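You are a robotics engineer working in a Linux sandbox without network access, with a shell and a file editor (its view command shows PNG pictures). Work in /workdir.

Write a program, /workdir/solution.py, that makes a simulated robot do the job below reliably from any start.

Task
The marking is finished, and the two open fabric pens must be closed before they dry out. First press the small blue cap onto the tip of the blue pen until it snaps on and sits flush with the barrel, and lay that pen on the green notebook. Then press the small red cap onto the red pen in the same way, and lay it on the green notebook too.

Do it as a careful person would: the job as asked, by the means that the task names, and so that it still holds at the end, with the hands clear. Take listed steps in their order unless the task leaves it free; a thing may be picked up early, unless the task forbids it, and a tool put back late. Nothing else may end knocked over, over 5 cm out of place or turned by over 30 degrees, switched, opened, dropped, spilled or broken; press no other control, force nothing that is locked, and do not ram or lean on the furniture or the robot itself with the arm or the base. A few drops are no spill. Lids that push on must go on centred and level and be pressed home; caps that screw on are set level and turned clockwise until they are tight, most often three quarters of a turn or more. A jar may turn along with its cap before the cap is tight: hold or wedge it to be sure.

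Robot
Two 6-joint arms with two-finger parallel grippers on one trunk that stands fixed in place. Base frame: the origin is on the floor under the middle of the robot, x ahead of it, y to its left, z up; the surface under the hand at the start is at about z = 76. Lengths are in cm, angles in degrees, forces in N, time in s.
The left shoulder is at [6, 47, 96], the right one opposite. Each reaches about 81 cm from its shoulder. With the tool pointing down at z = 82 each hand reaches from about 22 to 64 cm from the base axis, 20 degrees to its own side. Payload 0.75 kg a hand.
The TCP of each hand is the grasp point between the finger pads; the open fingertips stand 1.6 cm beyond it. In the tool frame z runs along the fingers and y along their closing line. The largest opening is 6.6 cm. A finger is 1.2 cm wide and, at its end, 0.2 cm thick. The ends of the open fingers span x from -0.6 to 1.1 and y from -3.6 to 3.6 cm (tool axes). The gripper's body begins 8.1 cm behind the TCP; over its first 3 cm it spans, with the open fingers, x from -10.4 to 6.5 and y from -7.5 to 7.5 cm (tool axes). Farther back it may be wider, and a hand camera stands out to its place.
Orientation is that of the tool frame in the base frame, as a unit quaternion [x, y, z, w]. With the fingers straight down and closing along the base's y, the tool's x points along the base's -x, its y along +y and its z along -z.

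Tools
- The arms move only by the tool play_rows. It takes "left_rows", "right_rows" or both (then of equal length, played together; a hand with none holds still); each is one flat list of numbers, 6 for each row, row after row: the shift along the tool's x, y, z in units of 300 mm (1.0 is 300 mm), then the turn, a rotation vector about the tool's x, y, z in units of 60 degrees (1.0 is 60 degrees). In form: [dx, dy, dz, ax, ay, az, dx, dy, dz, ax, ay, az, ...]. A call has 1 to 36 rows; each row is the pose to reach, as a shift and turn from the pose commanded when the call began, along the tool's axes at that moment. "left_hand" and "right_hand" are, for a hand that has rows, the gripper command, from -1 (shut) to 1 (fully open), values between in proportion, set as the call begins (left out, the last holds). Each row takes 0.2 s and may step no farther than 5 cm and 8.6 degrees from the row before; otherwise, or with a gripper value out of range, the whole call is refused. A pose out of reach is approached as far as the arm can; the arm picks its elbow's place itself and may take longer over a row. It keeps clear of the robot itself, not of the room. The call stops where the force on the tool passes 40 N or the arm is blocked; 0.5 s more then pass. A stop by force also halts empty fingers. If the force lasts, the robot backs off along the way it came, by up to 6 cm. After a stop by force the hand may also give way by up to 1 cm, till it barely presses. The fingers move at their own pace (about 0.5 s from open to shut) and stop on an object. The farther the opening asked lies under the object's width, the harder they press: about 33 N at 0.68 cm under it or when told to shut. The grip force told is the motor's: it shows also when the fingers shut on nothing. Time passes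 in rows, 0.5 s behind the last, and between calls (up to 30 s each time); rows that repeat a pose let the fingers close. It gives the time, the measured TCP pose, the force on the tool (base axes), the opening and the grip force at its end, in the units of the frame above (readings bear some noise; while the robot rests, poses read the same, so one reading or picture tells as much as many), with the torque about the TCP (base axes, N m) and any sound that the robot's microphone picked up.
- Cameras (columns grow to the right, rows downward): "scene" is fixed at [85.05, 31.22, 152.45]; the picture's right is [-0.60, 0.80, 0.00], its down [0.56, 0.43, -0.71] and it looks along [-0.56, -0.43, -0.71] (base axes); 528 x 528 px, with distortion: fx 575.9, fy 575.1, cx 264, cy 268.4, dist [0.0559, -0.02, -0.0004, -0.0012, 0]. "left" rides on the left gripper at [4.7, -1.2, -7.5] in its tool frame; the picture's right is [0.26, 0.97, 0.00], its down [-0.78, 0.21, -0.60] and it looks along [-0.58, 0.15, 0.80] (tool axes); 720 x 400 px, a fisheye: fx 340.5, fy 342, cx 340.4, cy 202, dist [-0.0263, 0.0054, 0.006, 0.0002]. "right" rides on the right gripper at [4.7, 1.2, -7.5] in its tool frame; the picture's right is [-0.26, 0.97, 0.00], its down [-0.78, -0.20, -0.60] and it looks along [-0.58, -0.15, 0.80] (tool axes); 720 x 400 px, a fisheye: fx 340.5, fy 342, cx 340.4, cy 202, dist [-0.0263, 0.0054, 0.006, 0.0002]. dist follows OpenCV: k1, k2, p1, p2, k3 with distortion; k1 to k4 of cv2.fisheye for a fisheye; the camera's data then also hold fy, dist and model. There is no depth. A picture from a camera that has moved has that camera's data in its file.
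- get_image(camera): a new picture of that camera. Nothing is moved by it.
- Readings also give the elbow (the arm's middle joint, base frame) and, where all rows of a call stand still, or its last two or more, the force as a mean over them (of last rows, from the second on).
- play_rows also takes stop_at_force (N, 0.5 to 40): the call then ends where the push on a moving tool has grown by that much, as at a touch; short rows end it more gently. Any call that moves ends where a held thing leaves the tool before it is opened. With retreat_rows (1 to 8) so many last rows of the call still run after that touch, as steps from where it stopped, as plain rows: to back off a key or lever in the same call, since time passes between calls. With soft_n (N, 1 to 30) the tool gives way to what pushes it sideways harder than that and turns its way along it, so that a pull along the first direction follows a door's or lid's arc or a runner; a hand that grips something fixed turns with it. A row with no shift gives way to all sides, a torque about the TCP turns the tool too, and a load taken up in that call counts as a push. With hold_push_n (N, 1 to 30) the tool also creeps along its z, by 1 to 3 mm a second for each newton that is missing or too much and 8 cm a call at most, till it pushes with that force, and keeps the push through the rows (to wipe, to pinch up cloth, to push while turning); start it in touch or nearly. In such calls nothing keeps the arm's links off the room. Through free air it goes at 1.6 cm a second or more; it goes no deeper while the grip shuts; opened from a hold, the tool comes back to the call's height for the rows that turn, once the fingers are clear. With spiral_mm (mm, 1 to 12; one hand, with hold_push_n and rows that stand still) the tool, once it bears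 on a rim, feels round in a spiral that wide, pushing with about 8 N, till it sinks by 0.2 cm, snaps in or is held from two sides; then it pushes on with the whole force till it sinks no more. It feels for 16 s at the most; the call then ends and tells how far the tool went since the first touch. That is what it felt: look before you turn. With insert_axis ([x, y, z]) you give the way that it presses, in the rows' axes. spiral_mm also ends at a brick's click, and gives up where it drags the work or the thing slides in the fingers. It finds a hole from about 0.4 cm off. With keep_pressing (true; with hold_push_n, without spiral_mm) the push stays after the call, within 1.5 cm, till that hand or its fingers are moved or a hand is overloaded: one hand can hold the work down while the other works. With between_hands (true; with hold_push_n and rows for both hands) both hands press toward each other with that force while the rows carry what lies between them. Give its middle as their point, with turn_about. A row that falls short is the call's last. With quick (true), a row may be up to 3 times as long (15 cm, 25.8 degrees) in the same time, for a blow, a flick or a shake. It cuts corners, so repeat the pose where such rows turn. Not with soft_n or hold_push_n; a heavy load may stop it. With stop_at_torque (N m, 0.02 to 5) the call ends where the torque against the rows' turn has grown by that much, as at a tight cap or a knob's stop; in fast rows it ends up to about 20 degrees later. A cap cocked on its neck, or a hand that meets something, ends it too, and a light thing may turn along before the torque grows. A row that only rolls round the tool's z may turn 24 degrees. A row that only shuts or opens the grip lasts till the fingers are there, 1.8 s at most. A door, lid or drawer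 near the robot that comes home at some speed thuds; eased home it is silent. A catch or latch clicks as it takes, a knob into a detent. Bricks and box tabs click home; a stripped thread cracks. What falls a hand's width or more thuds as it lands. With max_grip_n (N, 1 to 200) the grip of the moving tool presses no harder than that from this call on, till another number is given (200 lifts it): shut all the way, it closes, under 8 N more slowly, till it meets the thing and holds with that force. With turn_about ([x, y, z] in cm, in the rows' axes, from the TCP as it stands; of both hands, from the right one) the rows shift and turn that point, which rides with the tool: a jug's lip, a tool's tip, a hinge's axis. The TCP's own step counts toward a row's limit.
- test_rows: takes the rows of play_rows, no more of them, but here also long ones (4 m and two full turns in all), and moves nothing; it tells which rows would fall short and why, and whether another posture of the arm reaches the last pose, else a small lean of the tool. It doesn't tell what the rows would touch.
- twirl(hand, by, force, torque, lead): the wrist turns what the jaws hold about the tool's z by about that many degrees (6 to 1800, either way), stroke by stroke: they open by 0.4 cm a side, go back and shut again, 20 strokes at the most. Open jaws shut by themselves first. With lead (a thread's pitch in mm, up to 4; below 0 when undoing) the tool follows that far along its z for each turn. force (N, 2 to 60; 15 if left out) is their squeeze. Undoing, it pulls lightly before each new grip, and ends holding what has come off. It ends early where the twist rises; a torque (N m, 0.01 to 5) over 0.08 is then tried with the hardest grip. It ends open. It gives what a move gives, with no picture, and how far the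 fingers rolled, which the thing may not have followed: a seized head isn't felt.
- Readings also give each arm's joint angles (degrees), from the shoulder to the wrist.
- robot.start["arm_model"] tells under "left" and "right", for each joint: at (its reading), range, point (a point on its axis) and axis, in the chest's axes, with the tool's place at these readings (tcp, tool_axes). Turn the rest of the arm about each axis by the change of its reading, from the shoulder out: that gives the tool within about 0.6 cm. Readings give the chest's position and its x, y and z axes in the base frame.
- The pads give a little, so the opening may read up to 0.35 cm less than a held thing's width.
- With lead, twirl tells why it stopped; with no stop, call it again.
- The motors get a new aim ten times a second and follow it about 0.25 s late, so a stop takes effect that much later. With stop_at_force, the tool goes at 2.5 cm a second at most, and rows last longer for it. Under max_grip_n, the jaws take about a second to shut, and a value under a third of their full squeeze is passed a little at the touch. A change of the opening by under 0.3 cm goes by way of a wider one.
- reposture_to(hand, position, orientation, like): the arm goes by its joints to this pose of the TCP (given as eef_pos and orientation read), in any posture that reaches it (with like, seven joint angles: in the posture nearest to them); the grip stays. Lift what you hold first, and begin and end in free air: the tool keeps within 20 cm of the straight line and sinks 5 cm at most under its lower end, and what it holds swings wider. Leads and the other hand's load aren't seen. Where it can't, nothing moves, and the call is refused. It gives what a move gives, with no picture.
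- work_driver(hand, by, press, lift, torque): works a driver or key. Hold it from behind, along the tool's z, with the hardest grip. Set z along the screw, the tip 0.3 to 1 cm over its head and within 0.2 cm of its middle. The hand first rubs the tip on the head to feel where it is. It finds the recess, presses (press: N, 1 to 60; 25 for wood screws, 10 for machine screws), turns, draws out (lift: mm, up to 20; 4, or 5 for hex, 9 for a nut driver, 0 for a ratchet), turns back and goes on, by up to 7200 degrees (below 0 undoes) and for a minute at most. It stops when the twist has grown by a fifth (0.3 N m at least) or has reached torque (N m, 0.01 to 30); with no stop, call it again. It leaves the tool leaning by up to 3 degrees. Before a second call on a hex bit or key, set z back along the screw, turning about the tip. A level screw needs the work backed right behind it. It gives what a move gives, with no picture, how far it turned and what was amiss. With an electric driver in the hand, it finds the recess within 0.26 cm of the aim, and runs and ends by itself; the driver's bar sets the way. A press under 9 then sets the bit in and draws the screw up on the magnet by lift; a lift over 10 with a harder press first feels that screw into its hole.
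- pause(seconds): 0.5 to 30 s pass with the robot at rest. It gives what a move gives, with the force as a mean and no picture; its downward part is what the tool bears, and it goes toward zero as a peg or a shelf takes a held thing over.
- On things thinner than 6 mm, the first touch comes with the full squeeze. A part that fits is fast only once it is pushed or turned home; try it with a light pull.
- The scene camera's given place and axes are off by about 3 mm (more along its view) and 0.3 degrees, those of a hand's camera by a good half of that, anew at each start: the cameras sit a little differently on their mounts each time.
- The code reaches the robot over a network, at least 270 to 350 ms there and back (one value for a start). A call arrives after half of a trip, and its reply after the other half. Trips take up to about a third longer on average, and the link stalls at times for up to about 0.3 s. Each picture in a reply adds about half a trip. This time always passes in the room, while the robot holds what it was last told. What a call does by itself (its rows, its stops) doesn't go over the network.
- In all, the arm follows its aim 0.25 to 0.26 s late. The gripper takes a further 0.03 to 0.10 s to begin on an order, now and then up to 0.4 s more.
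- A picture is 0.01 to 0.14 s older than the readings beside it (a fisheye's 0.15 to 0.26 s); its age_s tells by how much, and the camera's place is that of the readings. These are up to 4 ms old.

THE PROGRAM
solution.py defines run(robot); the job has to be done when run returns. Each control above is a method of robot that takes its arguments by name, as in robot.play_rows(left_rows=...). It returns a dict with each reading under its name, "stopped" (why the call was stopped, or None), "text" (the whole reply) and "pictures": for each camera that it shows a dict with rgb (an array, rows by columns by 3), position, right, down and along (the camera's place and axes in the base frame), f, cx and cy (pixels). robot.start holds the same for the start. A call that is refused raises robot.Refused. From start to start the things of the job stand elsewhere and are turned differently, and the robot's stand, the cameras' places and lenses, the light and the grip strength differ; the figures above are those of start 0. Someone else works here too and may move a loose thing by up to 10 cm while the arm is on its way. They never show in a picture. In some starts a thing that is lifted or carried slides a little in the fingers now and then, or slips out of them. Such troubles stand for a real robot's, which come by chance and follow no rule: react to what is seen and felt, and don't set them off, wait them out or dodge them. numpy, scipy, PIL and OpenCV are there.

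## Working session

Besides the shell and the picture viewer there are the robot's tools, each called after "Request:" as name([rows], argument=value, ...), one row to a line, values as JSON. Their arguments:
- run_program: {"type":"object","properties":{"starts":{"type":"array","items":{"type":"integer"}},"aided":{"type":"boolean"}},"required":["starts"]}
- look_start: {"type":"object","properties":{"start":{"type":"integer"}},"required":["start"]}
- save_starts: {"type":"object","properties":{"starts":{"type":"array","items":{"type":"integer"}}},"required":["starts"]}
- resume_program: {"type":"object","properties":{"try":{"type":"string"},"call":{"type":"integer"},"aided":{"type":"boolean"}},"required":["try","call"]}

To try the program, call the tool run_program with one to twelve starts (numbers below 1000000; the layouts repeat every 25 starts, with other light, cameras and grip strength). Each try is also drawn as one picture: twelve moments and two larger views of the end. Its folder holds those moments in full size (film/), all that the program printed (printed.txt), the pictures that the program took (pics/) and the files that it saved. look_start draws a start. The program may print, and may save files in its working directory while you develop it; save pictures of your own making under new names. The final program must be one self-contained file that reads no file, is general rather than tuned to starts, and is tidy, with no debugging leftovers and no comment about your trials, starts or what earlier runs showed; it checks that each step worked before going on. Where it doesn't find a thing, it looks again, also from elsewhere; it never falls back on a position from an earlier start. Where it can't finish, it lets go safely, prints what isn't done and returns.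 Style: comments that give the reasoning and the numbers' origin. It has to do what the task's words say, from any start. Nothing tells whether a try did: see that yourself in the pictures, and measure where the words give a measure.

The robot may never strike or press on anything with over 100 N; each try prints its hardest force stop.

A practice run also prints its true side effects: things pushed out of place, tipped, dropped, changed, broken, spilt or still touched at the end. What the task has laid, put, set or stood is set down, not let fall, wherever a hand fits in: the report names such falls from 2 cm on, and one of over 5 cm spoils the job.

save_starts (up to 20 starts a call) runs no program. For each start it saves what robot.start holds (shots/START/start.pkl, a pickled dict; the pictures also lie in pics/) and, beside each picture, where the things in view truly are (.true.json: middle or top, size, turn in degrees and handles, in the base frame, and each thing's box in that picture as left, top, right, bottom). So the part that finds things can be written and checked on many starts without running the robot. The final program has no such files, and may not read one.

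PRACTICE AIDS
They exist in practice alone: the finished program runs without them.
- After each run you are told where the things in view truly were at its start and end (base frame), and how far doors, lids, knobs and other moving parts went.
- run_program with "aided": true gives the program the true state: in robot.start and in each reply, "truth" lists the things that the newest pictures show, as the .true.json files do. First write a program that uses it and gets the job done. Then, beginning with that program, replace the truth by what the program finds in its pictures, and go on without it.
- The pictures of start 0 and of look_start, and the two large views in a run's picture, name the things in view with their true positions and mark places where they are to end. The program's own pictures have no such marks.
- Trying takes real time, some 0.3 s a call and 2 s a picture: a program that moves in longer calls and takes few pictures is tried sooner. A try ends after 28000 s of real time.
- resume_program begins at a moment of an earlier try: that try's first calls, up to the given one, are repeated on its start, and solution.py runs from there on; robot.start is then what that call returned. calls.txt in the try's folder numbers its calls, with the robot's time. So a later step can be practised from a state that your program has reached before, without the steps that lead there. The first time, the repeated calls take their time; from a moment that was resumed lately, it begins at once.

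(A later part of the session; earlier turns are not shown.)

```bash
cd /workdir && sed -n 1,520p solution.py
```

```text
"""Cap the blue and then the red fabric pen and lay each on the green notebook.

One hand takes the pen and holds it tip up; the other sets the cap on from above
and presses until the snap is heard, then takes the barrel and lays the pen down.

The hands truly lie millimetres and degrees from where they are read, but that
offset hardly changes over a short way. So every fine move aims at what the
hand's own camera has just measured, and the readings only steer the last bit.
Lengths are in cm and angles in degrees.
"""
from collections import namedtuple
from contextlib import suppress
from itertools import combinations, cycle, product

import cv2
import numpy as np
from numpy.linalg import norm
from scipy import ndimage
from scipy.linalg import block_diag
from scipy.spatial.transform import Rotation

TABLE = 76.0              # height of the work surface, from the robot's description
BOOK_TOP = TABLE + 1.35   # the notebook is 21 x 15.5 x 1.35
BOOK_SIZE = np.array([21.0, 15.5])
X, Y, UP = np.eye(3)
# The fingers' tapered tips in the tool's frame, as the pictures show them. A barrel is to
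# sit in line with their middle and a little over its radius behind them.
TIP_X, TIP_Z = (-0.1, 0.8), 1.6
PADS = np.array([np.mean(TIP_X), 0.0, TIP_Z - 0.7])

# Pens and caps are bodies of revolution, given as convex parts, each a list of
# (place along the axis, radius) as measured in close-ups. The axis runs from
# tail to tip, and in a cap from its mouth to its closed end.
NIB, SHOULDER, CAP_HALF, CAP_RADIUS = 6.75, 4.1, 1.7, 0.65
CAPPED_MIDDLE = (SHOULDER + 2 * CAP_HALF - NIB) / 2
BARREL = [(-NIB, 0.4), (-6.55, 0.55), (SHOULDER, 0.55)]
SHAPES = {
    "pen": [BARREL, [(3.0, 0.4), (5.5, 0.4), (6.25, 0.12)], [(5.5, 0.1), (NIB, 0.08)]],
    "cap": [[(-CAP_HALF, CAP_RADIUS), (CAP_HALF, CAP_RADIUS)]],
    "capped pen": [BARREL, [(SHOULDER, CAP_RADIUS), (SHOULDER + 2 * CAP_HALF, CAP_RADIUS)]],
}
MOUTH = [(-CAP_HALF, CAP_RADIUS)]


class Setback(Exception):
    """A step did not work; the job goes on from what the hands now hold."""


class Stop(Setback):
    """The robot itself has ended a move, as at a knock."""


class Shortfall(Setback):
    """An arm could not take a pose on its way."""


# ---------------------------------------------------------------- geometry

def unit(v):
    return np.asarray(v, float) / norm(v)


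def flat(v):
    """The horizontal part of a vector."""
    return np.array([v[0], v[1], 0.0])


def across(v, axis):
    """The part of v at right angles to a unit axis."""
    return v - axis * (v @ axis)


def turn(vector):
    return Rotation.from_rotvec(vector, degrees=True).as_matrix()


def turn_vector(matrix):
    return Rotation.from_matrix(matrix).as_rotvec(degrees=True)


def axes(first, second):
    """Right-handed axes (as columns): the first as given, the second as near as can be."""
    first = unit(first)
    second = unit(across(np.asarray(second, float), first))
    return np.column_stack([first, second, np.cross(first, second)])


class Pose(namedtuple("Pose", "p R")):
    """A tool's place and axes."""

    def shifted(self, by):
        return Pose(self.p + by, self.R)

    def turned(self, by, about):
        return Pose(about + by @ (self.p - about), by @ self.R)

    def backed(self, by):
        return self.shifted(-by * self.R[:, 2])


class Rod(namedtuple("Rod", "kind middle axis")):
    """A pen, a cap or a capped pen, in the base frame or in a tool's frame."""

    def at(self, place):
        return self.middle + place * self.axis

    def in_tool(self, pose):
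        return Rod(self.kind, pose.R.T @ (self.middle - pose.p), pose.R.T @ self.axis)

    def in_base(self, pose):
        return Rod(self.kind, pose.p + pose.R @ self.middle, pose.R @ self.axis)

    def changed(self, change):
        return Rod(self.kind, self.middle + change[:3], unit(self.axis + change[3:]))

    def reversed(self):
        return Rod(self.kind, self.at(2 * CAPPED_MIDDLE * (self.kind == "capped pen")), -self.axis)

    def spine(self):
        """Points along the axis from end to end."""
        parts = SHAPES[self.kind]
        return np.linspace(self.at(parts[0][0][0]), self.at(parts[-1][-1][0]), 15)

    @property
    def stands(self):
        return abs(self.axis[2]) > 0.65


# ------------------------------------------------------------------ seeing

# A pixel has a colour if that channel exceeds both others by a share of itself
# plus a floor for the grain, or by the ceiling (pale, glossy spots). Red needs
# the largest share because the room is warm in tone; glare bleaches the notebook.
COLOURS = {"red": (0, 0.28, 4, 55), "green": (1, 0.04, 9, 20), "blue": (2, 0.2, 4, 40)}

# How well a rod explains a picture: the share of the colour near it that lies inside
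# its silhouette, the share of the silhouette that has that colour, and the fit's cost.
Match = namedtuple("Match", "rod agrees filled cost")


def peak(image, size):
    return ndimage.maximum_filter(image, size)


def closed(mask, size):
    brush = cv2.getStructuringElement(cv2.MORPH_ELLIPSE, (size, size))
    return cv2.morphologyEx(mask.astype(np.uint8), cv2.MORPH_CLOSE, brush) > 0


def pure_red(rgb, excess):
    """Where red has as much blue in it as green, judged against the picture's greys.

    As a share of the red's excess, crimson cloth has 0.15 or more blue over, wood 0.45 under.
    """
    _, green, blue = np.moveaxis(rgb + 1, 2, 0)
    top = rgb.max(axis=2)
    grey = (np.ptp(rgb, axis=2) < 0.35 * top) & (top > 25) & (top < 230)
    cast = np.quantile(np.append((blue / green)[grey], 1), 0.8)   # most greys here are warm
    tint = blue / cast - green
    return ndimage.binary_opening((tint > -0.45 * excess) & (tint < 0.12 * excess))


class View:
    """A picture with its camera."""

    def __init__(self, picture):
        self.rgb = np.asarray(picture["rgb"])
        self.eye = np.array(picture["position"], float)
        self.R = axes(picture["right"], picture["down"])
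        self.f = picture["f"]
        self.K = np.array([[self.f, 0, picture["cx"]],
                           [0, picture.get("fy", self.f), picture["cy"]], [0, 0, 1.0]])
        self.dist = np.array(picture.get("dist", np.zeros(5)), float)
        self.lens = cv2.fisheye if picture.get("model") == "fisheye" else cv2
        self.masks = {}

    def project(self, points):
        local = (np.reshape(points, (-1, 3)) - self.eye) @ self.R
        none = np.zeros(3)
        return self.lens.projectPoints(local[:, None], none, none, self.K, self.dist)[0][:, 0]

    def rays(self, pixels):
        pixels = np.array(pixels, float).reshape(-1, 1, 2)
        plane = self.lens.undistortPoints(pixels, self.K, self.dist)[:, 0]
        rays = np.column_stack([plane, np.ones(len(plane))]) @ self.R.T
        return rays / norm(rays, axis=1, keepdims=True)

    def at_height(self, pixels, z):
        rays = self.rays(pixels)
        return self.eye + rays * ((z - self.eye[2]) / np.minimum(rays[:, 2:], -0.05))

    def mask(self, colour):
        if colour not in self.masks:
            channel, share, floor, ceiling = COLOURS[colour]
            rgb = cv2.GaussianBlur(self.rgb.astype(np.float32), (0, 0), 0.9)
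            excess = rgb[..., channel] - np.delete(rgb, channel, axis=2).max(axis=2)
            mask = excess > np.minimum(share * rgb[..., channel] + floor, ceiling)
            if colour == "red":
                mask &= pure_red(rgb, excess)
                # An overexposed pen looks pale, yet its glow on the warm table reaches 45.
                mask &= (excess > 48) | ~peak(mask & (rgb[..., channel] > 245), 61)
            if colour == "green":   # the notebook is bright, its glow on the fingers dim
                mask &= rgb[..., channel] > 90
            # A blurred edge truly lies where the colour has fallen to about half.
            mask &= excess > 0.5 * peak(excess, 5)
            # A pen's glow on the fingers has a fifth of its colour close by, a twelfth farther off.
            mask &= excess > np.maximum(0.22 * peak(excess, 61), 0.1 * peak(excess, 241))
            mask = closed(mask, 5)
            if self.lens is cv2.fisheye and colour != "green":
                # Close by, a rod's width tells its depth, so all of it has to count: the blue
                # that pales toward the edges, and glints and lettering up to 21 pixels wide.
                bright = rgb.max(axis=2) > 70
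                if colour == "blue":
                    pale = bright & (excess > np.maximum(6, peak(excess, 3) / 2))
                    near = peak(mask, 15)
                    bluish_wall = peak(ndimage.binary_opening(pale & ~near), 17)
                    mask |= pale & near & ~bluish_wall
                mask |= bright & ndimage.binary_fill_holes(closed(mask, 21))
            self.masks[colour] = mask.astype(np.uint8)
        return self.masks[colour]

    def outlines(self, colour):
        """The border pixels of each patch of a colour."""
        found = cv2.findContours(self.mask(colour), cv2.RETR_EXTERNAL, cv2.CHAIN_APPROX_NONE)[0]
        return [outline[:, 0] for outline in found if cv2.contourArea(outline) >= 12]


SUPPORT_ANGLES = np.radians(np.linspace(-90, 90, 13))


def clearance(eye, rays, rod, parts=None):
    """By how many cm each ray misses the rod, or some parts of it (a hit: below 0).

    Seen along a ray, each ring of the rod is an ellipse and a convex part is their
    hull; the distance to a hull is the largest one over its supporting lines.
    """
    offset = eye - rod.middle
    cos = rays @ rod.axis
    sin = np.sqrt(np.maximum(1 - cos ** 2, 1e-6))
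    beside = np.abs(rays @ np.cross(rod.axis, offset)) / sin
    along = (offset @ rod.axis - cos * (rays @ offset)) / sin
    c, s = np.cos(SUPPORT_ANGLES)[:, None], np.sin(SUPPORT_ANGLES)[:, None]
    ray_reach = c * beside + s * along
    ring_shift, ring_reach = s * sin, np.sqrt(c ** 2 + (s * cos) ** 2)

    def to_part(part):
        reach = np.max([place * ring_shift + radius * ring_reach for place, radius in part], axis=0)
        return (ray_reach - reach).max(axis=0)

    return np.min([to_part(part) for part in parts or SHAPES[rod.kind]], axis=0)


class Evidence:
    """What the pixels within some reach of one or two guessed rods say about them."""

    # The cost of a square cm of colour left outside the silhouette, where being off the
    # guess by one sigma costs 1: clear edges then win, faint ones leave the guess alone.
    TRUST = 30

    def __init__(self, view, colour, guesses, reach):
        spines = np.vstack([rod.spine() for rod in guesses])
        pixel_size = np.zeros(view.rgb.shape[:2], np.float32)   # in cm, where a rod may be
        for centre, size in zip(view.project(spines), norm(spines - view.eye, axis=1) / view.f):
            centre = np.clip(centre, -2000, 2000).astype(int).tolist()
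            cv2.circle(pixel_size, centre, int((reach + 0.8) / size), float(size), -1)
        pixel_size[0, 0] = size   # never none
        # An even scatter (the R2 pattern) of 6000 pixels stands for them all.
        row, column = np.nonzero(pixel_size)
        share = min(1.0, 6000 / len(row))
        chosen = (0.7549 * row + 0.5698 * column) % 1 < share
        pixels = row[chosen], column[chosen]
        self.eye, self.rays = view.eye, view.rays(np.column_stack(pixels[::-1]))
        self.pixel = pixel_size[pixels]
        self.coloured = view.mask(colour)[pixels] > 0
        # The cover's green is a fifth stronger than the other channels, even in the arm's shadow.
        red, green, blue = view.rgb[pixels].T
        self.cover = (view.mask("green")[pixels] > 0) | (green > 1.2 * np.maximum(red, blue))
        self.cover |= green > 190
        bright = np.clip((view.rgb[pixels].max(axis=1) - 50.0) / 60, 0, 1)
        # Two layers: the silhouette, and a cap's mouth, which shows as a black disc. Other
        # colours say less than the rod's own (fingers, glints), and dark ones least (shadow).
        self.wanted = np.array([self.coloured, ~self.coloured & (bright == 0)], float)
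        weights = [np.where(self.coloured, 1.0, 0.15 + 0.35 * bright),
                   np.where(self.coloured, 0.4, 0.25)]
        self.weights = self.pixel * np.sqrt(np.array(weights) * self.TRUST / share)
        self.known = {}

    def misses(self, rod):
        """Each ray's clearance from a rod and from its mouth; a fit asks for many twice."""
        key = rod.kind, *rod.middle, *rod.axis
            self.known[key] = misses = np.full(self.wanted.shape, np.inf)
            misses[0] = clearance(self.eye, self.rays, rod)
            if rod.kind == "cap" and (self.eye - rod.at(-CAP_HALF)) @ rod.axis < 0:
                misses[1] = clearance(self.eye, self.rays, rod, [MOUTH])

    def misfits(self, rods, blur):
        """Each pixel's weighted error, for silhouettes with an edge blurred by some cm."""
        # Masks come out half a pixel too wide, and the heavier weight inside would push
        # the edge out by about a third of the blur.
        misses = np.min([self.misses(rod) for rod in rods], axis=0) - self.pixel / 2
        inside = 0.5 - 0.5 * np.tanh(misses / np.maximum(blur, self.pixel) - 0.3)
        return (self.weights * (inside - self.wanted)).ravel()

    def judge(self, rod, cost=0.0, hidden_by=None):
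        miss = self.misses(rod)[0]
        if hidden_by:
            miss = np.where(self.misses(hidden_by)[0] < 0.05, np.inf, miss)
        near, on, inside = (np.sum(self.coloured & (miss < by)) for by in (1, 0.05 + self.pixel, 0))
        return Match(rod, on / (1 + near), inside / (1 + np.sum(miss < 0)), cost)

    def on_cover(self, rod):
        """Whether all round the rod is the notebook's green, or its white lettering and glare."""
        ring = np.abs(self.misses(rod)[0] - 0.6) < 0.3
        return np.sum(self.cover & ring) > 0.75 * np.sum(ring)


def leeway(rod, shift, tilt, normal=UP, shift_normal=None, tilt_normal=None):
    """How far a guess may be off (one sigma), with other figures along a normal if given.

    The six rows are the changes of the rod's middle and axis for five parameters.
    """
    along = np.outer(normal, normal)
    spread = np.zeros((6, 5))
    spread[:3, :3] = shift * (np.eye(3) - along) + (shift_normal or shift) * along
    sideways = axes(rod.axis, np.eye(3)[np.argmin(np.abs(rod.axis))])[:, 1:]
    tilts = tilt * (np.eye(3) - along) + (tilt_normal or tilt) * along
    spread[3:, 3:] = np.radians(tilts) @ sideways
    return spread


def fit(misfits, count, probes):
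    """The parameters (each expected at 0, sigma 1) with the least misfit, and its cost.

    The first five are also started from the best two of so many random probes.
    """
    def cost(x, blur):
        return np.sum(misfits(x, blur) ** 2) + x @ x

    def refine(x, blurs):
        for blur in blurs:
            misfit = misfits(x, blur)
            slope = np.array([misfits(x + d, blur) - misfit for d in 0.005 * np.eye(count)]) / 0.005
            # Against a sharp mask, Gauss-Newton steps come out half as long again.
            x = x - np.linalg.solve(1.6 * slope @ slope.T + np.eye(count), slope @ misfit + x)
        return x

    scatter = np.random.default_rng(0).normal(size=(probes, count)) * (np.arange(count) < 5)
    tries = [np.zeros(count)] + sorted(scatter, key=lambda x: cost(x, 0.3))[:2]
    best = min((refine(x, (0.3, 0.2, 0.15, 0.12, 0.1)) for x in tries), key=lambda x: cost(x, 0.1))
    best = refine(best, (0.1, 0.07, 0.07, 0.05, 0.05, 0.04, 0.04))
    return best, cost(best, 0.04)


def locate(evidence, guess, spread, probes=0):
    """Find a rod within the leeway of a guess."""
    best, cost = fit(lambda x, blur: evidence.misfits([guess.changed(spread @ x)], blur), 5, probes)
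    return evidence.judge(guess.changed(spread @ best), cost)


def triangulated(rods, eyes):
    """One rod from two sightings: each gives the plane through its eye and the axis."""
    normals = [np.cross(rod.axis, rod.middle - eye) for rod, eye in zip(rods, eyes)]
    axis = unit(np.cross(*normals))
    axis *= np.sign(axis @ rods[0].axis)
    ray = rods[0].at(NIB) - eyes[0]
    nib = eyes[0] + ray * ((eyes[1] - eyes[0]) @ normals[1]) / (ray @ normals[1])
    return Rod(rods[0].kind, nib - NIB * axis, axis)


def resting_match(view, colour, kind, outline, ground=TABLE):
    """The resting rod of a kind that best explains a patch; or None."""
    points = view.at_height(outline, ground + 0.55)
    way = np.linalg.svd(points - points.mean(axis=0), full_matrices=False)[2][0]
    spans = (points - points.mean(axis=0)) @ np.column_stack([way, np.cross(way, UP)])
    length, width = np.ptp(spans, axis=0)
    middle = points.mean(axis=0) + way * (spans[:, 0].max() - length / 2)
    # Seen from aside, a standing cap covers up to 9 of the table behind it.
    if not (0.6 < width < 3.5 and (1 < length < 9 if kind == "cap" else 10 < length < 23)):
        return None
    guesses = [Rod(kind, middle, way), Rod(kind, middle, -way)]
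    evidence = Evidence(view, colour, guesses[:1], 1.5)
    if ground == TABLE and evidence.on_cover(guesses[0]):
        return resting_match(view, colour, kind, outline, BOOK_TOP)
    if kind == "cap":
        guesses.append(Rod(kind, view.at_height(outline.mean(axis=0), ground + CAP_HALF)[0], UP))
    # Height and level are known but for the camera's own error.
    matches = [locate(evidence, guess, leeway(guess, 1.0, 3 if guess.stands else 15, UP, 0.4, 3))
               for guess in guesses]
    # From afar, a standing cap looks like one that lies pointing away; it is the likelier.
    return min(matches, key=lambda match: match.cost - 3 * match.rod.stands)


def resting_rods(view, colour, kind, near, reach):
    """The rods of a colour and kind that rest within reach of a point, the nearest first."""
    def among(outlines, filled):
        matches = [resting_match(view, colour, kind, outline) for outline in outlines]
        rods = [m.rod for m in matches if m and m.agrees > 0.85 and m.filled > filled]
        rods.sort(key=lambda rod: norm(rod.middle - near))
        return [rod for rod in rods if norm(rod.middle - near) < reach]

    # Glare may bleach a stretch of a pen, which then shows as two patches.
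    patches = sorted(view.outlines(colour), key=len)
    pairs = [] if kind == "cap" else combinations(patches[-4:], 2)
    return among(patches, 0.6) or among(map(np.vstack, pairs), 0.45)


def mouth_up(view, cap):
    """Whether a standing cap is open on top.

    Its bore has a quarter of the rim's brightness, the middle of its closed end 0.8 or more.
    """
    ring = np.array([turn(yaw * UP) @ X for yaw in range(0, 360, 30)])
    circles = (view.project(cap.at(CAP_HALF) + radius * ring) for radius in (0.2, 0.55))
    bore, rim = (ndimage.map_coordinates(view.rgb.max(axis=2).T, c.T, order=1) for c in circles)
    return np.median(bore) < 0.5 * np.quantile(rim, 0.3)


class Book(namedtuple("Book", "middle R size area")):
    """The rectangle round the area that has been seen of the notebook, its long side first."""

    @classmethod
    def around(cls, points):
        area = cv2.contourArea(cv2.convexHull(points[:, :2].astype(np.float32)))

        def boxed(yaw):
            R = turn(yaw * UP)
            low, high = (points @ R).min(axis=0), (points @ R).max(axis=0)
            return cls(R @ (low + high) / 2, R, (high - low)[:2], area)

        def waste(book):
            # Three corners fit two equal boxes; the one along the diagonal is too long.
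            return np.prod(book.size + 3 * np.maximum(book.size - BOOK_SIZE, 0))

        return min(map(boxed, range(0, 180, 2)), key=waste)

    @property
    def whole(self):
        """Whether all four corners have been seen; its sides make it look 0.8 larger."""
        right_size = np.abs(self.size - BOOK_SIZE - 0.8).max() < 2
        return right_size and self.area > 0.8 * np.prod(self.size)

    def margins(self, points):
        """How far inside the edge each point lies."""
        return (BOOK_SIZE / 2 - np.abs((points - self.middle) @ self.R)[:, :2]).min(axis=1)

    def overhang(self, view):
        """How far the green in a picture reaches over the edge, 20 stray pixels apart."""
        beyond = np.sort(-self.margins(green_points(view)))
        return beyond[:-20].max(initial=0)


def green_points(view):
    """The border of all green on the table; the notebook's sides show below its top."""
    patches = [view.at_height(outline, BOOK_TOP - 0.5) for outline in view.outlines("green")]
    patches = [p for p in patches if np.ptp(p, axis=0).max() > 3 and np.abs(p).max() < 110]
    return np.vstack(patches + [np.empty((0, 3))])


# ------------------------------------------------------------------ moving

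OPEN, AJAR = 6.6, 3.0   # openings: to see between the fingers, and to go round a rod
HOME = np.array([30.0, 30.0, 98.0])   # on each arm's own side, clear of the work
LOWEST = TABLE - 1.0   # fingertips that read this height are surely on the table
STRAIGHT = np.column_stack([-UP, Y, X])   # the tool's axes on a level forearm, wrist at zero


class Arm:
    """One arm: where it is, where it was sent, and what it holds."""

    def __init__(self, robot, readings, side):
        self.robot, self.readings, self.side = robot, readings, side
        model = robot.start["arm_model"][side]
        joints = np.array([model["point"][i] for i in (1, 3, 5)] + [model["tcp"]], float)
        self.shoulder = joints[0] + robot.start["chest position"]
        self.upper, self.fore, self.hand = norm(np.diff(joints, axis=0), axis=1)
        self.mirror = np.array([1, np.sign(self.shoulder[1]), 1])   # y toward its own side
        self.home = self.hanging(HOME * self.mirror)
        self.aim = self.pose      # the pose last commanded
        self.lead = -0.7 * UP     # how far a command must lie beyond its goal
        self.held = None          # the rod in the fingers, in the tool's frame
        self.other = None

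    @property
    def pose(self):
        turned = Rotation.from_quat(self.readings[self.side + "_orientation"])
        return Pose(np.array(self.readings[self.side + "_eef_pos"], float), turned.as_matrix())

    @property
    def opening(self):
        return self.readings[self.side + "_grip_width"]

    @property
    def tip_height(self):
        """The height of the lowest corner of the fingertips, which are 0.2 thick."""
        (p, R), half = self.pose, self.opening / 2 + 0.2
        return p[2] + min(R[2] @ corner for corner in product(TIP_X, (-half, half), [TIP_Z]))

    def outward(self, point):
        return unit(flat(point - self.shoulder))

    def sideways(self, point):
        return np.cross(UP, self.outward(point))

    def hanging(self, point):
        """The pose at a point with the fingers down and the wrist's roll at zero."""
        return Pose(point, axes(-self.outward(point), self.sideways(point)))

    def forearm(self, pose):
        """The forearm's axes, with the elbow up, and the distance from shoulder to wrist."""
        way = pose.backed(self.hand).p - self.shoulder
        stretch = norm(way)
        cos = (stretch ** 2 + self.fore ** 2 - self.upper ** 2) / (2 * stretch * self.fore)
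        slope = np.arccos(min(cos, 1.0)) - np.arcsin(way[2] / stretch)
        return Rotation.from_euler("ZY", [np.arctan2(way[1], way[0]), slope]).as_matrix(), stretch

    def wrist(self, pose, twist=0.0):
        """The wrist's twist, bend and roll, in that of its two postures which is nearer a twist."""
        relative = self.forearm(pose)[0].T @ pose.R @ STRAIGHT.T
```

```bash
cd /workdir && sed -n 520,960p solution.py
```

```text
        relative = self.forearm(pose)[0].T @ pose.R @ STRAIGHT.T
        angles = Rotation.from_matrix(relative).as_euler("XYX", degrees=True)
        flipped = angles * [1, -1, 1] - np.sign(angles) * [180, 0, 180]
        return min(angles, flipped, key=lambda posture: abs(posture[0] - twist))

    def strain(self, pose):
        """A price for a pose, on a par with degrees of lean; infinite if out of reach."""
        stretch = self.forearm(pose)[1]
        twist, bend, roll = self.wrist(pose)
        # The joints' ranges less a margin. A straight wrist cannot turn sideways, and near
        # the full stretch of 60.6 the joints' friction reads as a force that may stop the call.
        if not (20 < stretch < 59.5 and abs(twist) < 75 and abs(roll) < 168
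                and -98 < bend < 120 and abs(bend) > 10):
            return np.inf
        return 4 * max(0, stretch - 54) ** 2 + max(0, 25 - abs(bend)) + max(0, abs(roll) - 155)

    def path(self, goal):
        """Rows along a straight line, with the wrist's joints turning evenly.

        Turning the tool itself evenly could flip the wrist where it passes straight.
        """
        start, twist = self.aim, -self.mirror[1] * self.readings[self.side + "_joint angles"][4]
        first, last = self.wrist(start, twist), self.wrist(goal)
        count = 1 + int(max(norm(goal.p - start.p) / 3.5, np.abs(last - first).max() / 7))
        while True:
            poses = [start]
            for share in np.arange(1, count) / count:
                angles = first + share * (last - first)
                bent = Rotation.from_euler("XYX", angles, degrees=True).as_matrix() @ STRAIGHT
                pose = Pose(start.p + share * (goal.p - start.p), poses[-1].R)
                for _ in range(20):   # the forearm's slope depends in turn on the tool's axes
                    change = turn_vector(self.forearm(pose)[0] @ bent @ pose.R.T)
                    pose = Pose(pose.p, turn(0.7 * change) @ pose.R)
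                poses.append(pose)
            poses.append(goal)
            largest = max(norm(turn_vector(a.R.T @ b.R)) for a, b in zip(poses, poses[1:]))
            if largest < 8:   # a row may turn by 8.6
                return poses[1:]
            if count > 100:
                raise Setback(f"the {self.side} arm has no smooth way there")
            count = 1 + int(count * largest / 7.5)

    def send(self, poses, opening):
        """Play poses as the rows of one call and see that it went well; return what was heard."""
        (p, R), goal = self.aim, poses[-1]
        rows = [(R.T @ (to.p - p) / 30, turn_vector(R.T @ to.R) / 60) for to in poses]
        order = {self.side + "_rows": np.ravel(rows).tolist()}
        if opening is not None:
            order[self.side + "_hand"] = 2 * opening / OPEN - 1
        try:
            reply = self.robot.play_rows(**order)
        except self.robot.Refused as refusal:
            raise Shortfall(f"the {self.side} arm refuses a move") from refusal
        self.readings.update(reply)
        # After a stop or a shortfall, rows count from where the arm got to.
        short = "out of reach" in reply["text"]
        self.aim = self.pose if reply["stopped"] or short else goal
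        if reply["stopped"]:
            self.other.aim = self.other.pose
        self.check_grip()
        if reply["stopped"]:
            raise Stop(f"the {self.side} arm was stopped on its way")
        if short and norm(goal.backed(10).p - self.pose.backed(10).p) > 2:
            raise Shortfall(f"the {self.side} arm cannot get there")
        return str(reply.get("heard", ""))

    def play(self, poses, opening=None):
        # With 20 rows, a call turns by less than half a turn.
        return "".join(self.send(poses[i:i + 20], opening) for i in range(0, len(poses), 20))

    def check_grip(self):
        # A barrel or cap reads about 1, or down to 0.5 deep in the fingers; empty, they read 0.
        if self.held and self.opening < 0.3:
            self.held = None
            raise Setback(f"the {self.side} hand has lost what it held")

    def shift(self, by, opening=None, row_length=2.0):
        count = 1 + int(norm(by) / row_length)
        return self.play([self.aim.shifted(by * (i + 1) / count) for i in range(count)], opening)

    def rise(self, height):
        with suppress(Shortfall):
            self.shift(max(0, height - self.aim.p[2]) * UP)

    def travel(self, goal, opening=None):
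        """Go to a pose in free air, first rising over the standing caps if need be."""
        if self.pose.p[2] < TABLE + 7:
            self.rise(TABLE + 9)
        for _ in range(2):
            with suppress(Shortfall):   # it may balk where the wrist passes straight
                return self.play(self.path(goal) + [goal], opening)
        return self.play(self.path(goal) + [goal], opening)

    def settle(self, goal, back=UP, tolerance=0.2, opening=None):
        """Bring the readings to a pose, coming from the given direction.

        Friction leaves the tool off its command, but by much the same whenever it comes
        the same way. So each try makes the same detour and leads by the misses so far.
        """
        detour = 3 * back + 0.6 * self.sideways(goal.p) - 0.6 * self.outward(goal.p)
        for gain in (1.0, 0.7, 0.5, 0.5, 0.5):   # later misses are mostly chance
            aim = goal.shifted(self.lead)
            way_in = [aim.shifted(detour)] + [aim.shifted(by * back) for by in (3, 2, 1, 0.4, 0)]
            self.play(self.path(way_in[0]) + way_in, opening)
            miss = goal.p - self.pose.p
            self.lead = np.clip(self.lead + gain * miss, -2, 2)
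            if norm(miss - 0.5 * back * (miss @ back)) < tolerance:
                break

    def lower(self, floor=LOWEST):
        """Sink until the hand or its load rests on something, or the fingertips are at a floor.

        The force readings are mostly friction, so the touch shows as a height that no
        longer follows. At 7 N for each cm of command, two steps press with about 4 N.
        """
        self.shift(-0.8 * UP)   # takes up the joints' slack
        heights = [self.tip_height]
        with suppress(Stop):   # the touch of the hard fingertips can set off the force stop
            while heights[-1] > floor + 0.5:
                self.shift(-0.3 * UP, row_length=0.12)
                heights.append(self.tip_height)
                if len(heights) > 2 and heights[-3] - heights[-1] < 0.22:
                    self.shift(0.7 * UP)   # eases the push; friction keeps the hand where it is
                    return
            self.shift(min(0, floor - heights[-1]) * UP, row_length=0.12)

    def lift_off(self, opening):
        """Rise by about 5, turning the shoulder alone.

        In a straight rise the wrist, having less friction, starts first and swings the fingertips.
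        """
        start, axis = self.aim, -self.sideways(self.aim.p)
        self.play([start.turned(turn(by * axis), self.shoulder) for by in (2, 4, 6)], opening)

    def grip(self, rod):
        """Shut the fingers on a rod that was seen between them."""
        self.play([self.aim] * 4, 0.0)
        if not 0.45 < self.opening < 1.6:
            self.release()
            raise Setback(f"the {self.side} hand missed the {rod.kind}")
        _, middle, axis = rod.in_tool(self.pose)
        self.held = Rod(rod.kind, across(middle, Y), unit(across(axis, Y)))   # the pads centre it

    def release(self, opening=AJAR):
        self.held = None
        with suppress(Stop):   # which would halt the fingers too
            return self.play([self.aim] * 3, opening)
        return self.play([self.aim] * 3, opening)


class Hold(namedtuple("Hold", "place lean")):
    """Where along a pen the pads are, and by how much its tip leans away from the hand."""

    @classmethod
    def of(cls, held):
        return cls((PADS - held.middle) @ held.axis, np.degrees(np.arcsin(held.axis[2])))


# The hold to aim for, and the least and the most that will do. For capping, the fingers
# must stay below the cap's rim; a pen that leans toward its hand makes the two grippers
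# meet, and one that leans away or stands high hides the cap behind a finger. For laying,
# a lean of 20 gains 7 in reach, and the gripper's body has to clear the table.
HOLDS = {
    "pen": (Hold(1.9, 0), Hold(0.8, -11), Hold(3.0, 11)),
    "capped pen": (Hold(-1.7, 20), Hold(-6.0, -32), Hold(4.0, 47)),
}


def sits_well(held):
    """Whether a thing is held so that the job can go on with it."""
    if held.kind == "cap":
        # It has to go mouth down with the hand above it or about level. In between, the
        # wrist would be straight; pointing up, the hand would meet the other.
        pitch = np.degrees(np.arctan2(held.axis[2], -held.axis[0]))
        return -100 < pitch < -45 or -14 < pitch < 28
    _, least, most = HOLDS[held.kind]
    return all(low < value < high for low, value, high in zip(least, Hold.of(held), most))


def pose_for(held, rod, closing):
    """The tool's pose that brings a held rod onto another, the fingers closing that way."""
    R = axes(rod.axis, closing) @ axes(held.axis, Y).T
    return Pose(rod.middle - R @ held.middle, R)


def easiest(arm, offers):
    """The best of some (price, pose) offers, or None if the arm reaches none."""
    best, least = None, np.inf
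    for price, pose in sorted(offers, key=lambda offer: offer[0]):
        if price >= least:
            break
        price += arm.strain(pose)
        if price < least:
            best, least = pose, price
    return best


def attitudes(arm, rod):
    """Ways to hold the tool over a resting rod, each with its price.

    Leaning gains reach. Along a lying rod it does no harm until, beyond 45, the gripper's
    body (8.1 back; 6.5 and 10.4 out) nears the table; across it, one finger ends higher.
    The tip is to point away from the camera, so that a level hand holds it upward.
    """
    if rod.stands:
        # In line with the pads, which are 1 wide, a cap that is 0.5 off gets squeezed out.
        R = arm.hanging(rod.middle).R
        return [(2 * abs(lean - 20), R @ turn(-lean * Y)) for lean in range(0, 45, 5)]
    R = axes(-flat(rod.axis), np.cross(UP, rod.axis))
    return [(abs(lean) + 4 * max(0, lean - 45) + 3 * abs(roll) + 2 * abs(skew),
             R @ turn(skew * UP) @ turn(roll * X) @ turn(-lean * Y))
            for lean, roll, skew in product(range(-30, 55, 5), range(-21, 22, 7), (-14, 0, 14))]


def grip_pose(arm, rod, place=0.0):
    """The pose to grip a resting rod, a pen as near as can be to a place along it; or None."""
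    places = [place, -5.8, -5, -3.5, -1.7, 1.7, 3]
    if rod.kind == "cap":   # so that its mouth, and the pen beyond it, will be in view
        places = [0.6 * rod.axis[2] if rod.stands else -0.3]
    offers = []
    for (price, R), at in product(attitudes(arm, rod), places):
        pose = Pose(rod.at(at) - R @ PADS, R)
        to_be_redone = rod.kind == "cap" and not sits_well(rod.in_tool(pose))
        offers.append((price + 20 * abs(at - place) + 50 * to_be_redone, pose))
    return easiest(arm, offers)


def viewing_pose(arm, rod, aside=0.0):
    """A pose 9 above the table that shows all of a resting rod, or None.

    The rod lies aside of the tool's axis by so much, away from the camera's own offset.
    """
    # The picture ends at x = 4.4 in the tool's frame; leave room for a rough guess.
    edge = -1.0 if rod.kind == "cap" else 1.5

    def above(R):
        pose = Pose(rod.spine()[0] - R @ ([edge, aside, 0] * arm.mirror), R)
        return pose.backed((pose.p[2] - TABLE - 9) / R[2, 2])

    return easiest(arm, [(price, above(R)) for price, R in attitudes(arm, rod)])


# ----------------------------------------------------------------- the job

# Capping is on the pressing arm's side, where it reaches from above and the other hand
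# level, high enough to clear the standing caps. The hands meet there about 110 degrees
# apart, so their cameras look along planes at right angles. Handing over is midway.
CAPPING = np.array([34.0, 18.0, 89.5])
HANDOVER = np.array([37.0, 0.0, 96.0])

LIFT = 8 * UP    # clears the standing caps, even with 2 lost to the joints' friction
SPACING = 3.6    # between the grips of two hands on one pen
SITE_SIZE = 65   # how far from the rest a thing of the job is looked for
TRIES = 10

# From in line with it, a lying cap looks like a standing one. So caps are viewed from
# these offsets in turn, which all keep it in the gap between the open fingers.
ASIDES = (1.0, 3.5, -2.0)


def in_hand_leeway(held, pose, slide, tilt):
    """The leeway of a held rod: it may slide along its axis and pivot between the pads.

    The other ways it is fixed, and only the camera's mount errs (0.15, under a degree).
    """
    axis, closing = pose.R @ held.axis, pose.R[:, 1]
    normal, lever = np.cross(closing, axis), (held.middle - PADS) @ held.axis
    shifts = [np.append(way, np.zeros(3)) for way in (slide * axis, 0.15 * normal, 0.15 * closing)]
    tilts = [np.radians(np.append(lever * way, way)) for way in (tilt * normal, 0.7 * closing)]
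    return np.column_stack(shifts + tilts)


def held_match(view, colour, held, pose, slides):
    """A held rod as the hand's camera shows it, and whether it has clearly slid."""
    def attempt(slid_by, slide, tilt, probes):
        guess = held._replace(middle=held.at(slid_by))
        spread = in_hand_leeway(guess, pose, slide, tilt)
        match = locate(evidence, guess.in_base(pose), spread, probes)
        return match._replace(cost=match.cost + abs(slid_by))

    evidence = Evidence(view, colour, [held.in_base(pose)], 1.0)
    still = attempt(0, 0.25, 2.5, 0)
    slid = min((attempt(by, 1.0, 12, 80) for by in slides), key=lambda match: match.cost)
    # Shadows and glints alone make the freer fit better by up to 1 on a cap, 3 on a pen.
    clearly = slid.cost < still.cost - (2 if held.kind == "cap" else 4)
    return (slid if clearly else still), clearly


def paired_match(views, colour, holds, offset, doubt):
    """Fit pen and cap together to the pictures of the two hands that hold them.

    The offset between the arms' readings (a shift at the nib and a tilt, known to some cm
    of doubt) moves the pen in the cap's picture, and the cap the other way in the pen's.
    Returns the better offset, the cap, and the matches of the far cap and the far pen.
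    """
    guesses = [held.in_base(pose) for held, pose in holds]
    spread = block_diag(leeway(guesses[0], doubt, 4 + doubt, UP, max(0.6, doubt / 2)),
                        *(in_hand_leeway(*hold, 0.3, 5) for hold in holds))

    def placed(x):
        between, *slides = np.split(spread @ x, 3)
        pen, cap = (guess.changed(slide) for guess, slide in zip(guesses, slides))
        shift, tilt = np.split(offset + between, 2)
        lever = (cap.middle - pen.at(NIB)) @ pen.axis
        return ((pen, cap.changed(-np.append(shift + lever * tilt, tilt))),
                (cap, pen.changed(np.append(shift - NIB * tilt, tilt))))

    def misfits(x, blur):
        return np.concatenate([e.misfits(rods, blur) for e, rods in zip(evidence, placed(x))])

    evidence = [Evidence(view, colour, rods, 0.3 + 2 * doubt)
                for view, rods in zip(views, placed(np.zeros(15)))]
    best, _ = fit(misfits, 15, int(150 * doubt))
    matches = [e.judge(far, hidden_by=own) for e, (own, far) in zip(evidence, placed(best))]
    return offset + (spread @ best)[:6], placed(best)[1][0], *matches


class Job:
    def __init__(self, robot):
        self.robot = robot
        readings = dict(robot.start)
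        self.arms = left, right = [Arm(robot, readings, side) for side in ("left", "right")]
        left.other, right.other = right, left
        self.colour = None
        self.places = {}      # (colour, kind): where that thing was last seen at rest
        self.vacated = []     # where things were picked up: free spots to put one back
        self.mirages = []     # where the scene camera showed a thing that was not there
        self.asides = cycle(ASIDES)
        self.book = None
        scene = View(robot.start["pictures"]["scene"])
        # Nothing else here is blue, so the blue things tell where the work lies.
        self.site = HANDOVER
        for key in product(("blue", "red"), ("pen", "cap")):
            for rod in resting_rods(scene, *key, self.site, SITE_SIZE)[:1]:
                self.places[key] = rod
                if key[0] == "blue":
                    self.site = rod.middle

    def view(self, camera):
        return View(self.robot.get_image(camera=camera)["pictures"][camera])

    def holder(self, kind):
        return next((arm for arm in self.arms if arm.held and arm.held.kind == kind), None)

    def nearest_arm(self, point):
        return min(self.arms, key=lambda arm: norm(point - arm.shoulder))

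    def make_way(self, arm, point):
        """Keep a hand 25 from where the other will work: each stands out up to 10.4."""
        here, home = arm.pose.p, (HOME + [-6, 8, -8]) * arm.mirror
        wrist = arm.pose.backed(arm.hand).p
        if min(norm(flat(part - point)) for part in (here, wrist)) < 25:
            stops = [p for p in np.linspace(here, home, 12) if norm(flat(p - point)) > 26
                     and arm.strain(arm.hanging(p)) < 10]
            arm.travel(arm.hanging((stops + [home])[0]))

    # Finding things

    def overlook(self, arm, spot):
        """A hand camera's picture of the table round a spot and beyond it."""
        R = arm.hanging(spot).R
        # The fingers hide least at 14 degrees from the tool's axis, 4.7 ahead of the camera.
        offers = []
        for lean in range(0, 45, 5):
            behind = 22 * np.tan(np.radians(lean + 14)) - 4.7
            place = flat(spot) + (TABLE + 16) * UP + behind * R[:, 0]
            offers.append((lean, Pose(place, R @ turn(-lean * Y))))
        pose = easiest(arm, offers)
        if pose:
            self.make_way(arm.other, pose.p)
            arm.travel(pose, None if arm.held else OPEN)
        return self.view(arm.side)

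    def searching_views(self):
        """Ever more pictures of the table, each with whether it is from afar."""
        yield self.view("scene"), True
        for arm in sorted(self.arms, key=lambda arm: -arm.pose.p[2]):
            arm.travel(arm.home)
        yield self.view("scene"), True
        first = self.nearest_arm(self.site)
        for arm in sorted((first, first.other), key=lambda arm: bool(arm.held)):
            self.put_back(arm)   # shut fingers hide most of the picture
            for heading, reach in product((50, 75, 20, -10), (34, 47, 62)):
                way = turn(-heading * UP) @ X * arm.mirror
                yield self.overlook(arm, arm.shoulder + reach * way), False

    def whereabouts(self, kind):
        """Roughly where a thing rests."""
        def in_reach(rod):
            return rod and any(grip_pose(arm, rod) for arm in self.arms)

        key = self.colour, kind
        if in_reach(self.places.get(key)):
            return self.places[key]
        for view, from_afar in self.searching_views():
            held = [arm.held.in_base(arm.pose) for arm in self.arms if arm.held]
            for rod in resting_rods(view, *key, self.site, SITE_SIZE):
                ray = unit(rod.middle - view.eye)[None]
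                in_hand = any(clearance(view.eye, ray, other)[0] < 1.5 for other in held)
                disproved = from_afar and any(norm(rod.middle - p) < 2 for p in self.mirages)
                if not in_hand and not disproved and in_reach(rod):
                    self.places[key] = rod
                    return rod
        raise LookupError(f"no {self.colour} {kind} is in sight and within reach")

    def find_book(self):
        """Gather green until it spans the notebook; glare may hide it from the scene camera."""
        points = green_points(self.view("scene"))
        if len(points):
            self.book = Book.around(points)
            if self.book.whole:
                return
        views = self.searching_views()
        while not self.book:
            view, _ = next(views, (None, None))
            if view is None:
                raise LookupError("the green notebook is nowhere in sight")
            if len(green_points(view)):
                self.book = Book.around(green_points(view))
        arm, points = self.nearest_arm(self.book.middle), points[:0]
        for ahead in (-7, 6, -11, 12, 0):
            spot = self.book.middle + ahead * arm.outward(self.book.middle)
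            points = np.vstack([points, green_points(self.overlook(arm, spot))])
            if len(points):
                self.book = Book.around(points)
                if self.book.whole:
                    return
        self.book = None
        raise Setback("the notebook could not be made out")

    def inspect(self, arm, rod):
        """A resting thing as seen from close by, and that picture; follows it if it was moved."""
        key = self.colour, rod.kind
        for _ in range(4):
            pose = viewing_pose(arm, rod, next(self.asides) if rod.kind == "cap" else 0)
            if not pose:
                break
            self.make_way(arm.other, pose.p)
            arm.travel(pose, OPEN)
            view = self.view(arm.side)
            seen = resting_rods(view, *key, rod.middle, 14)
```

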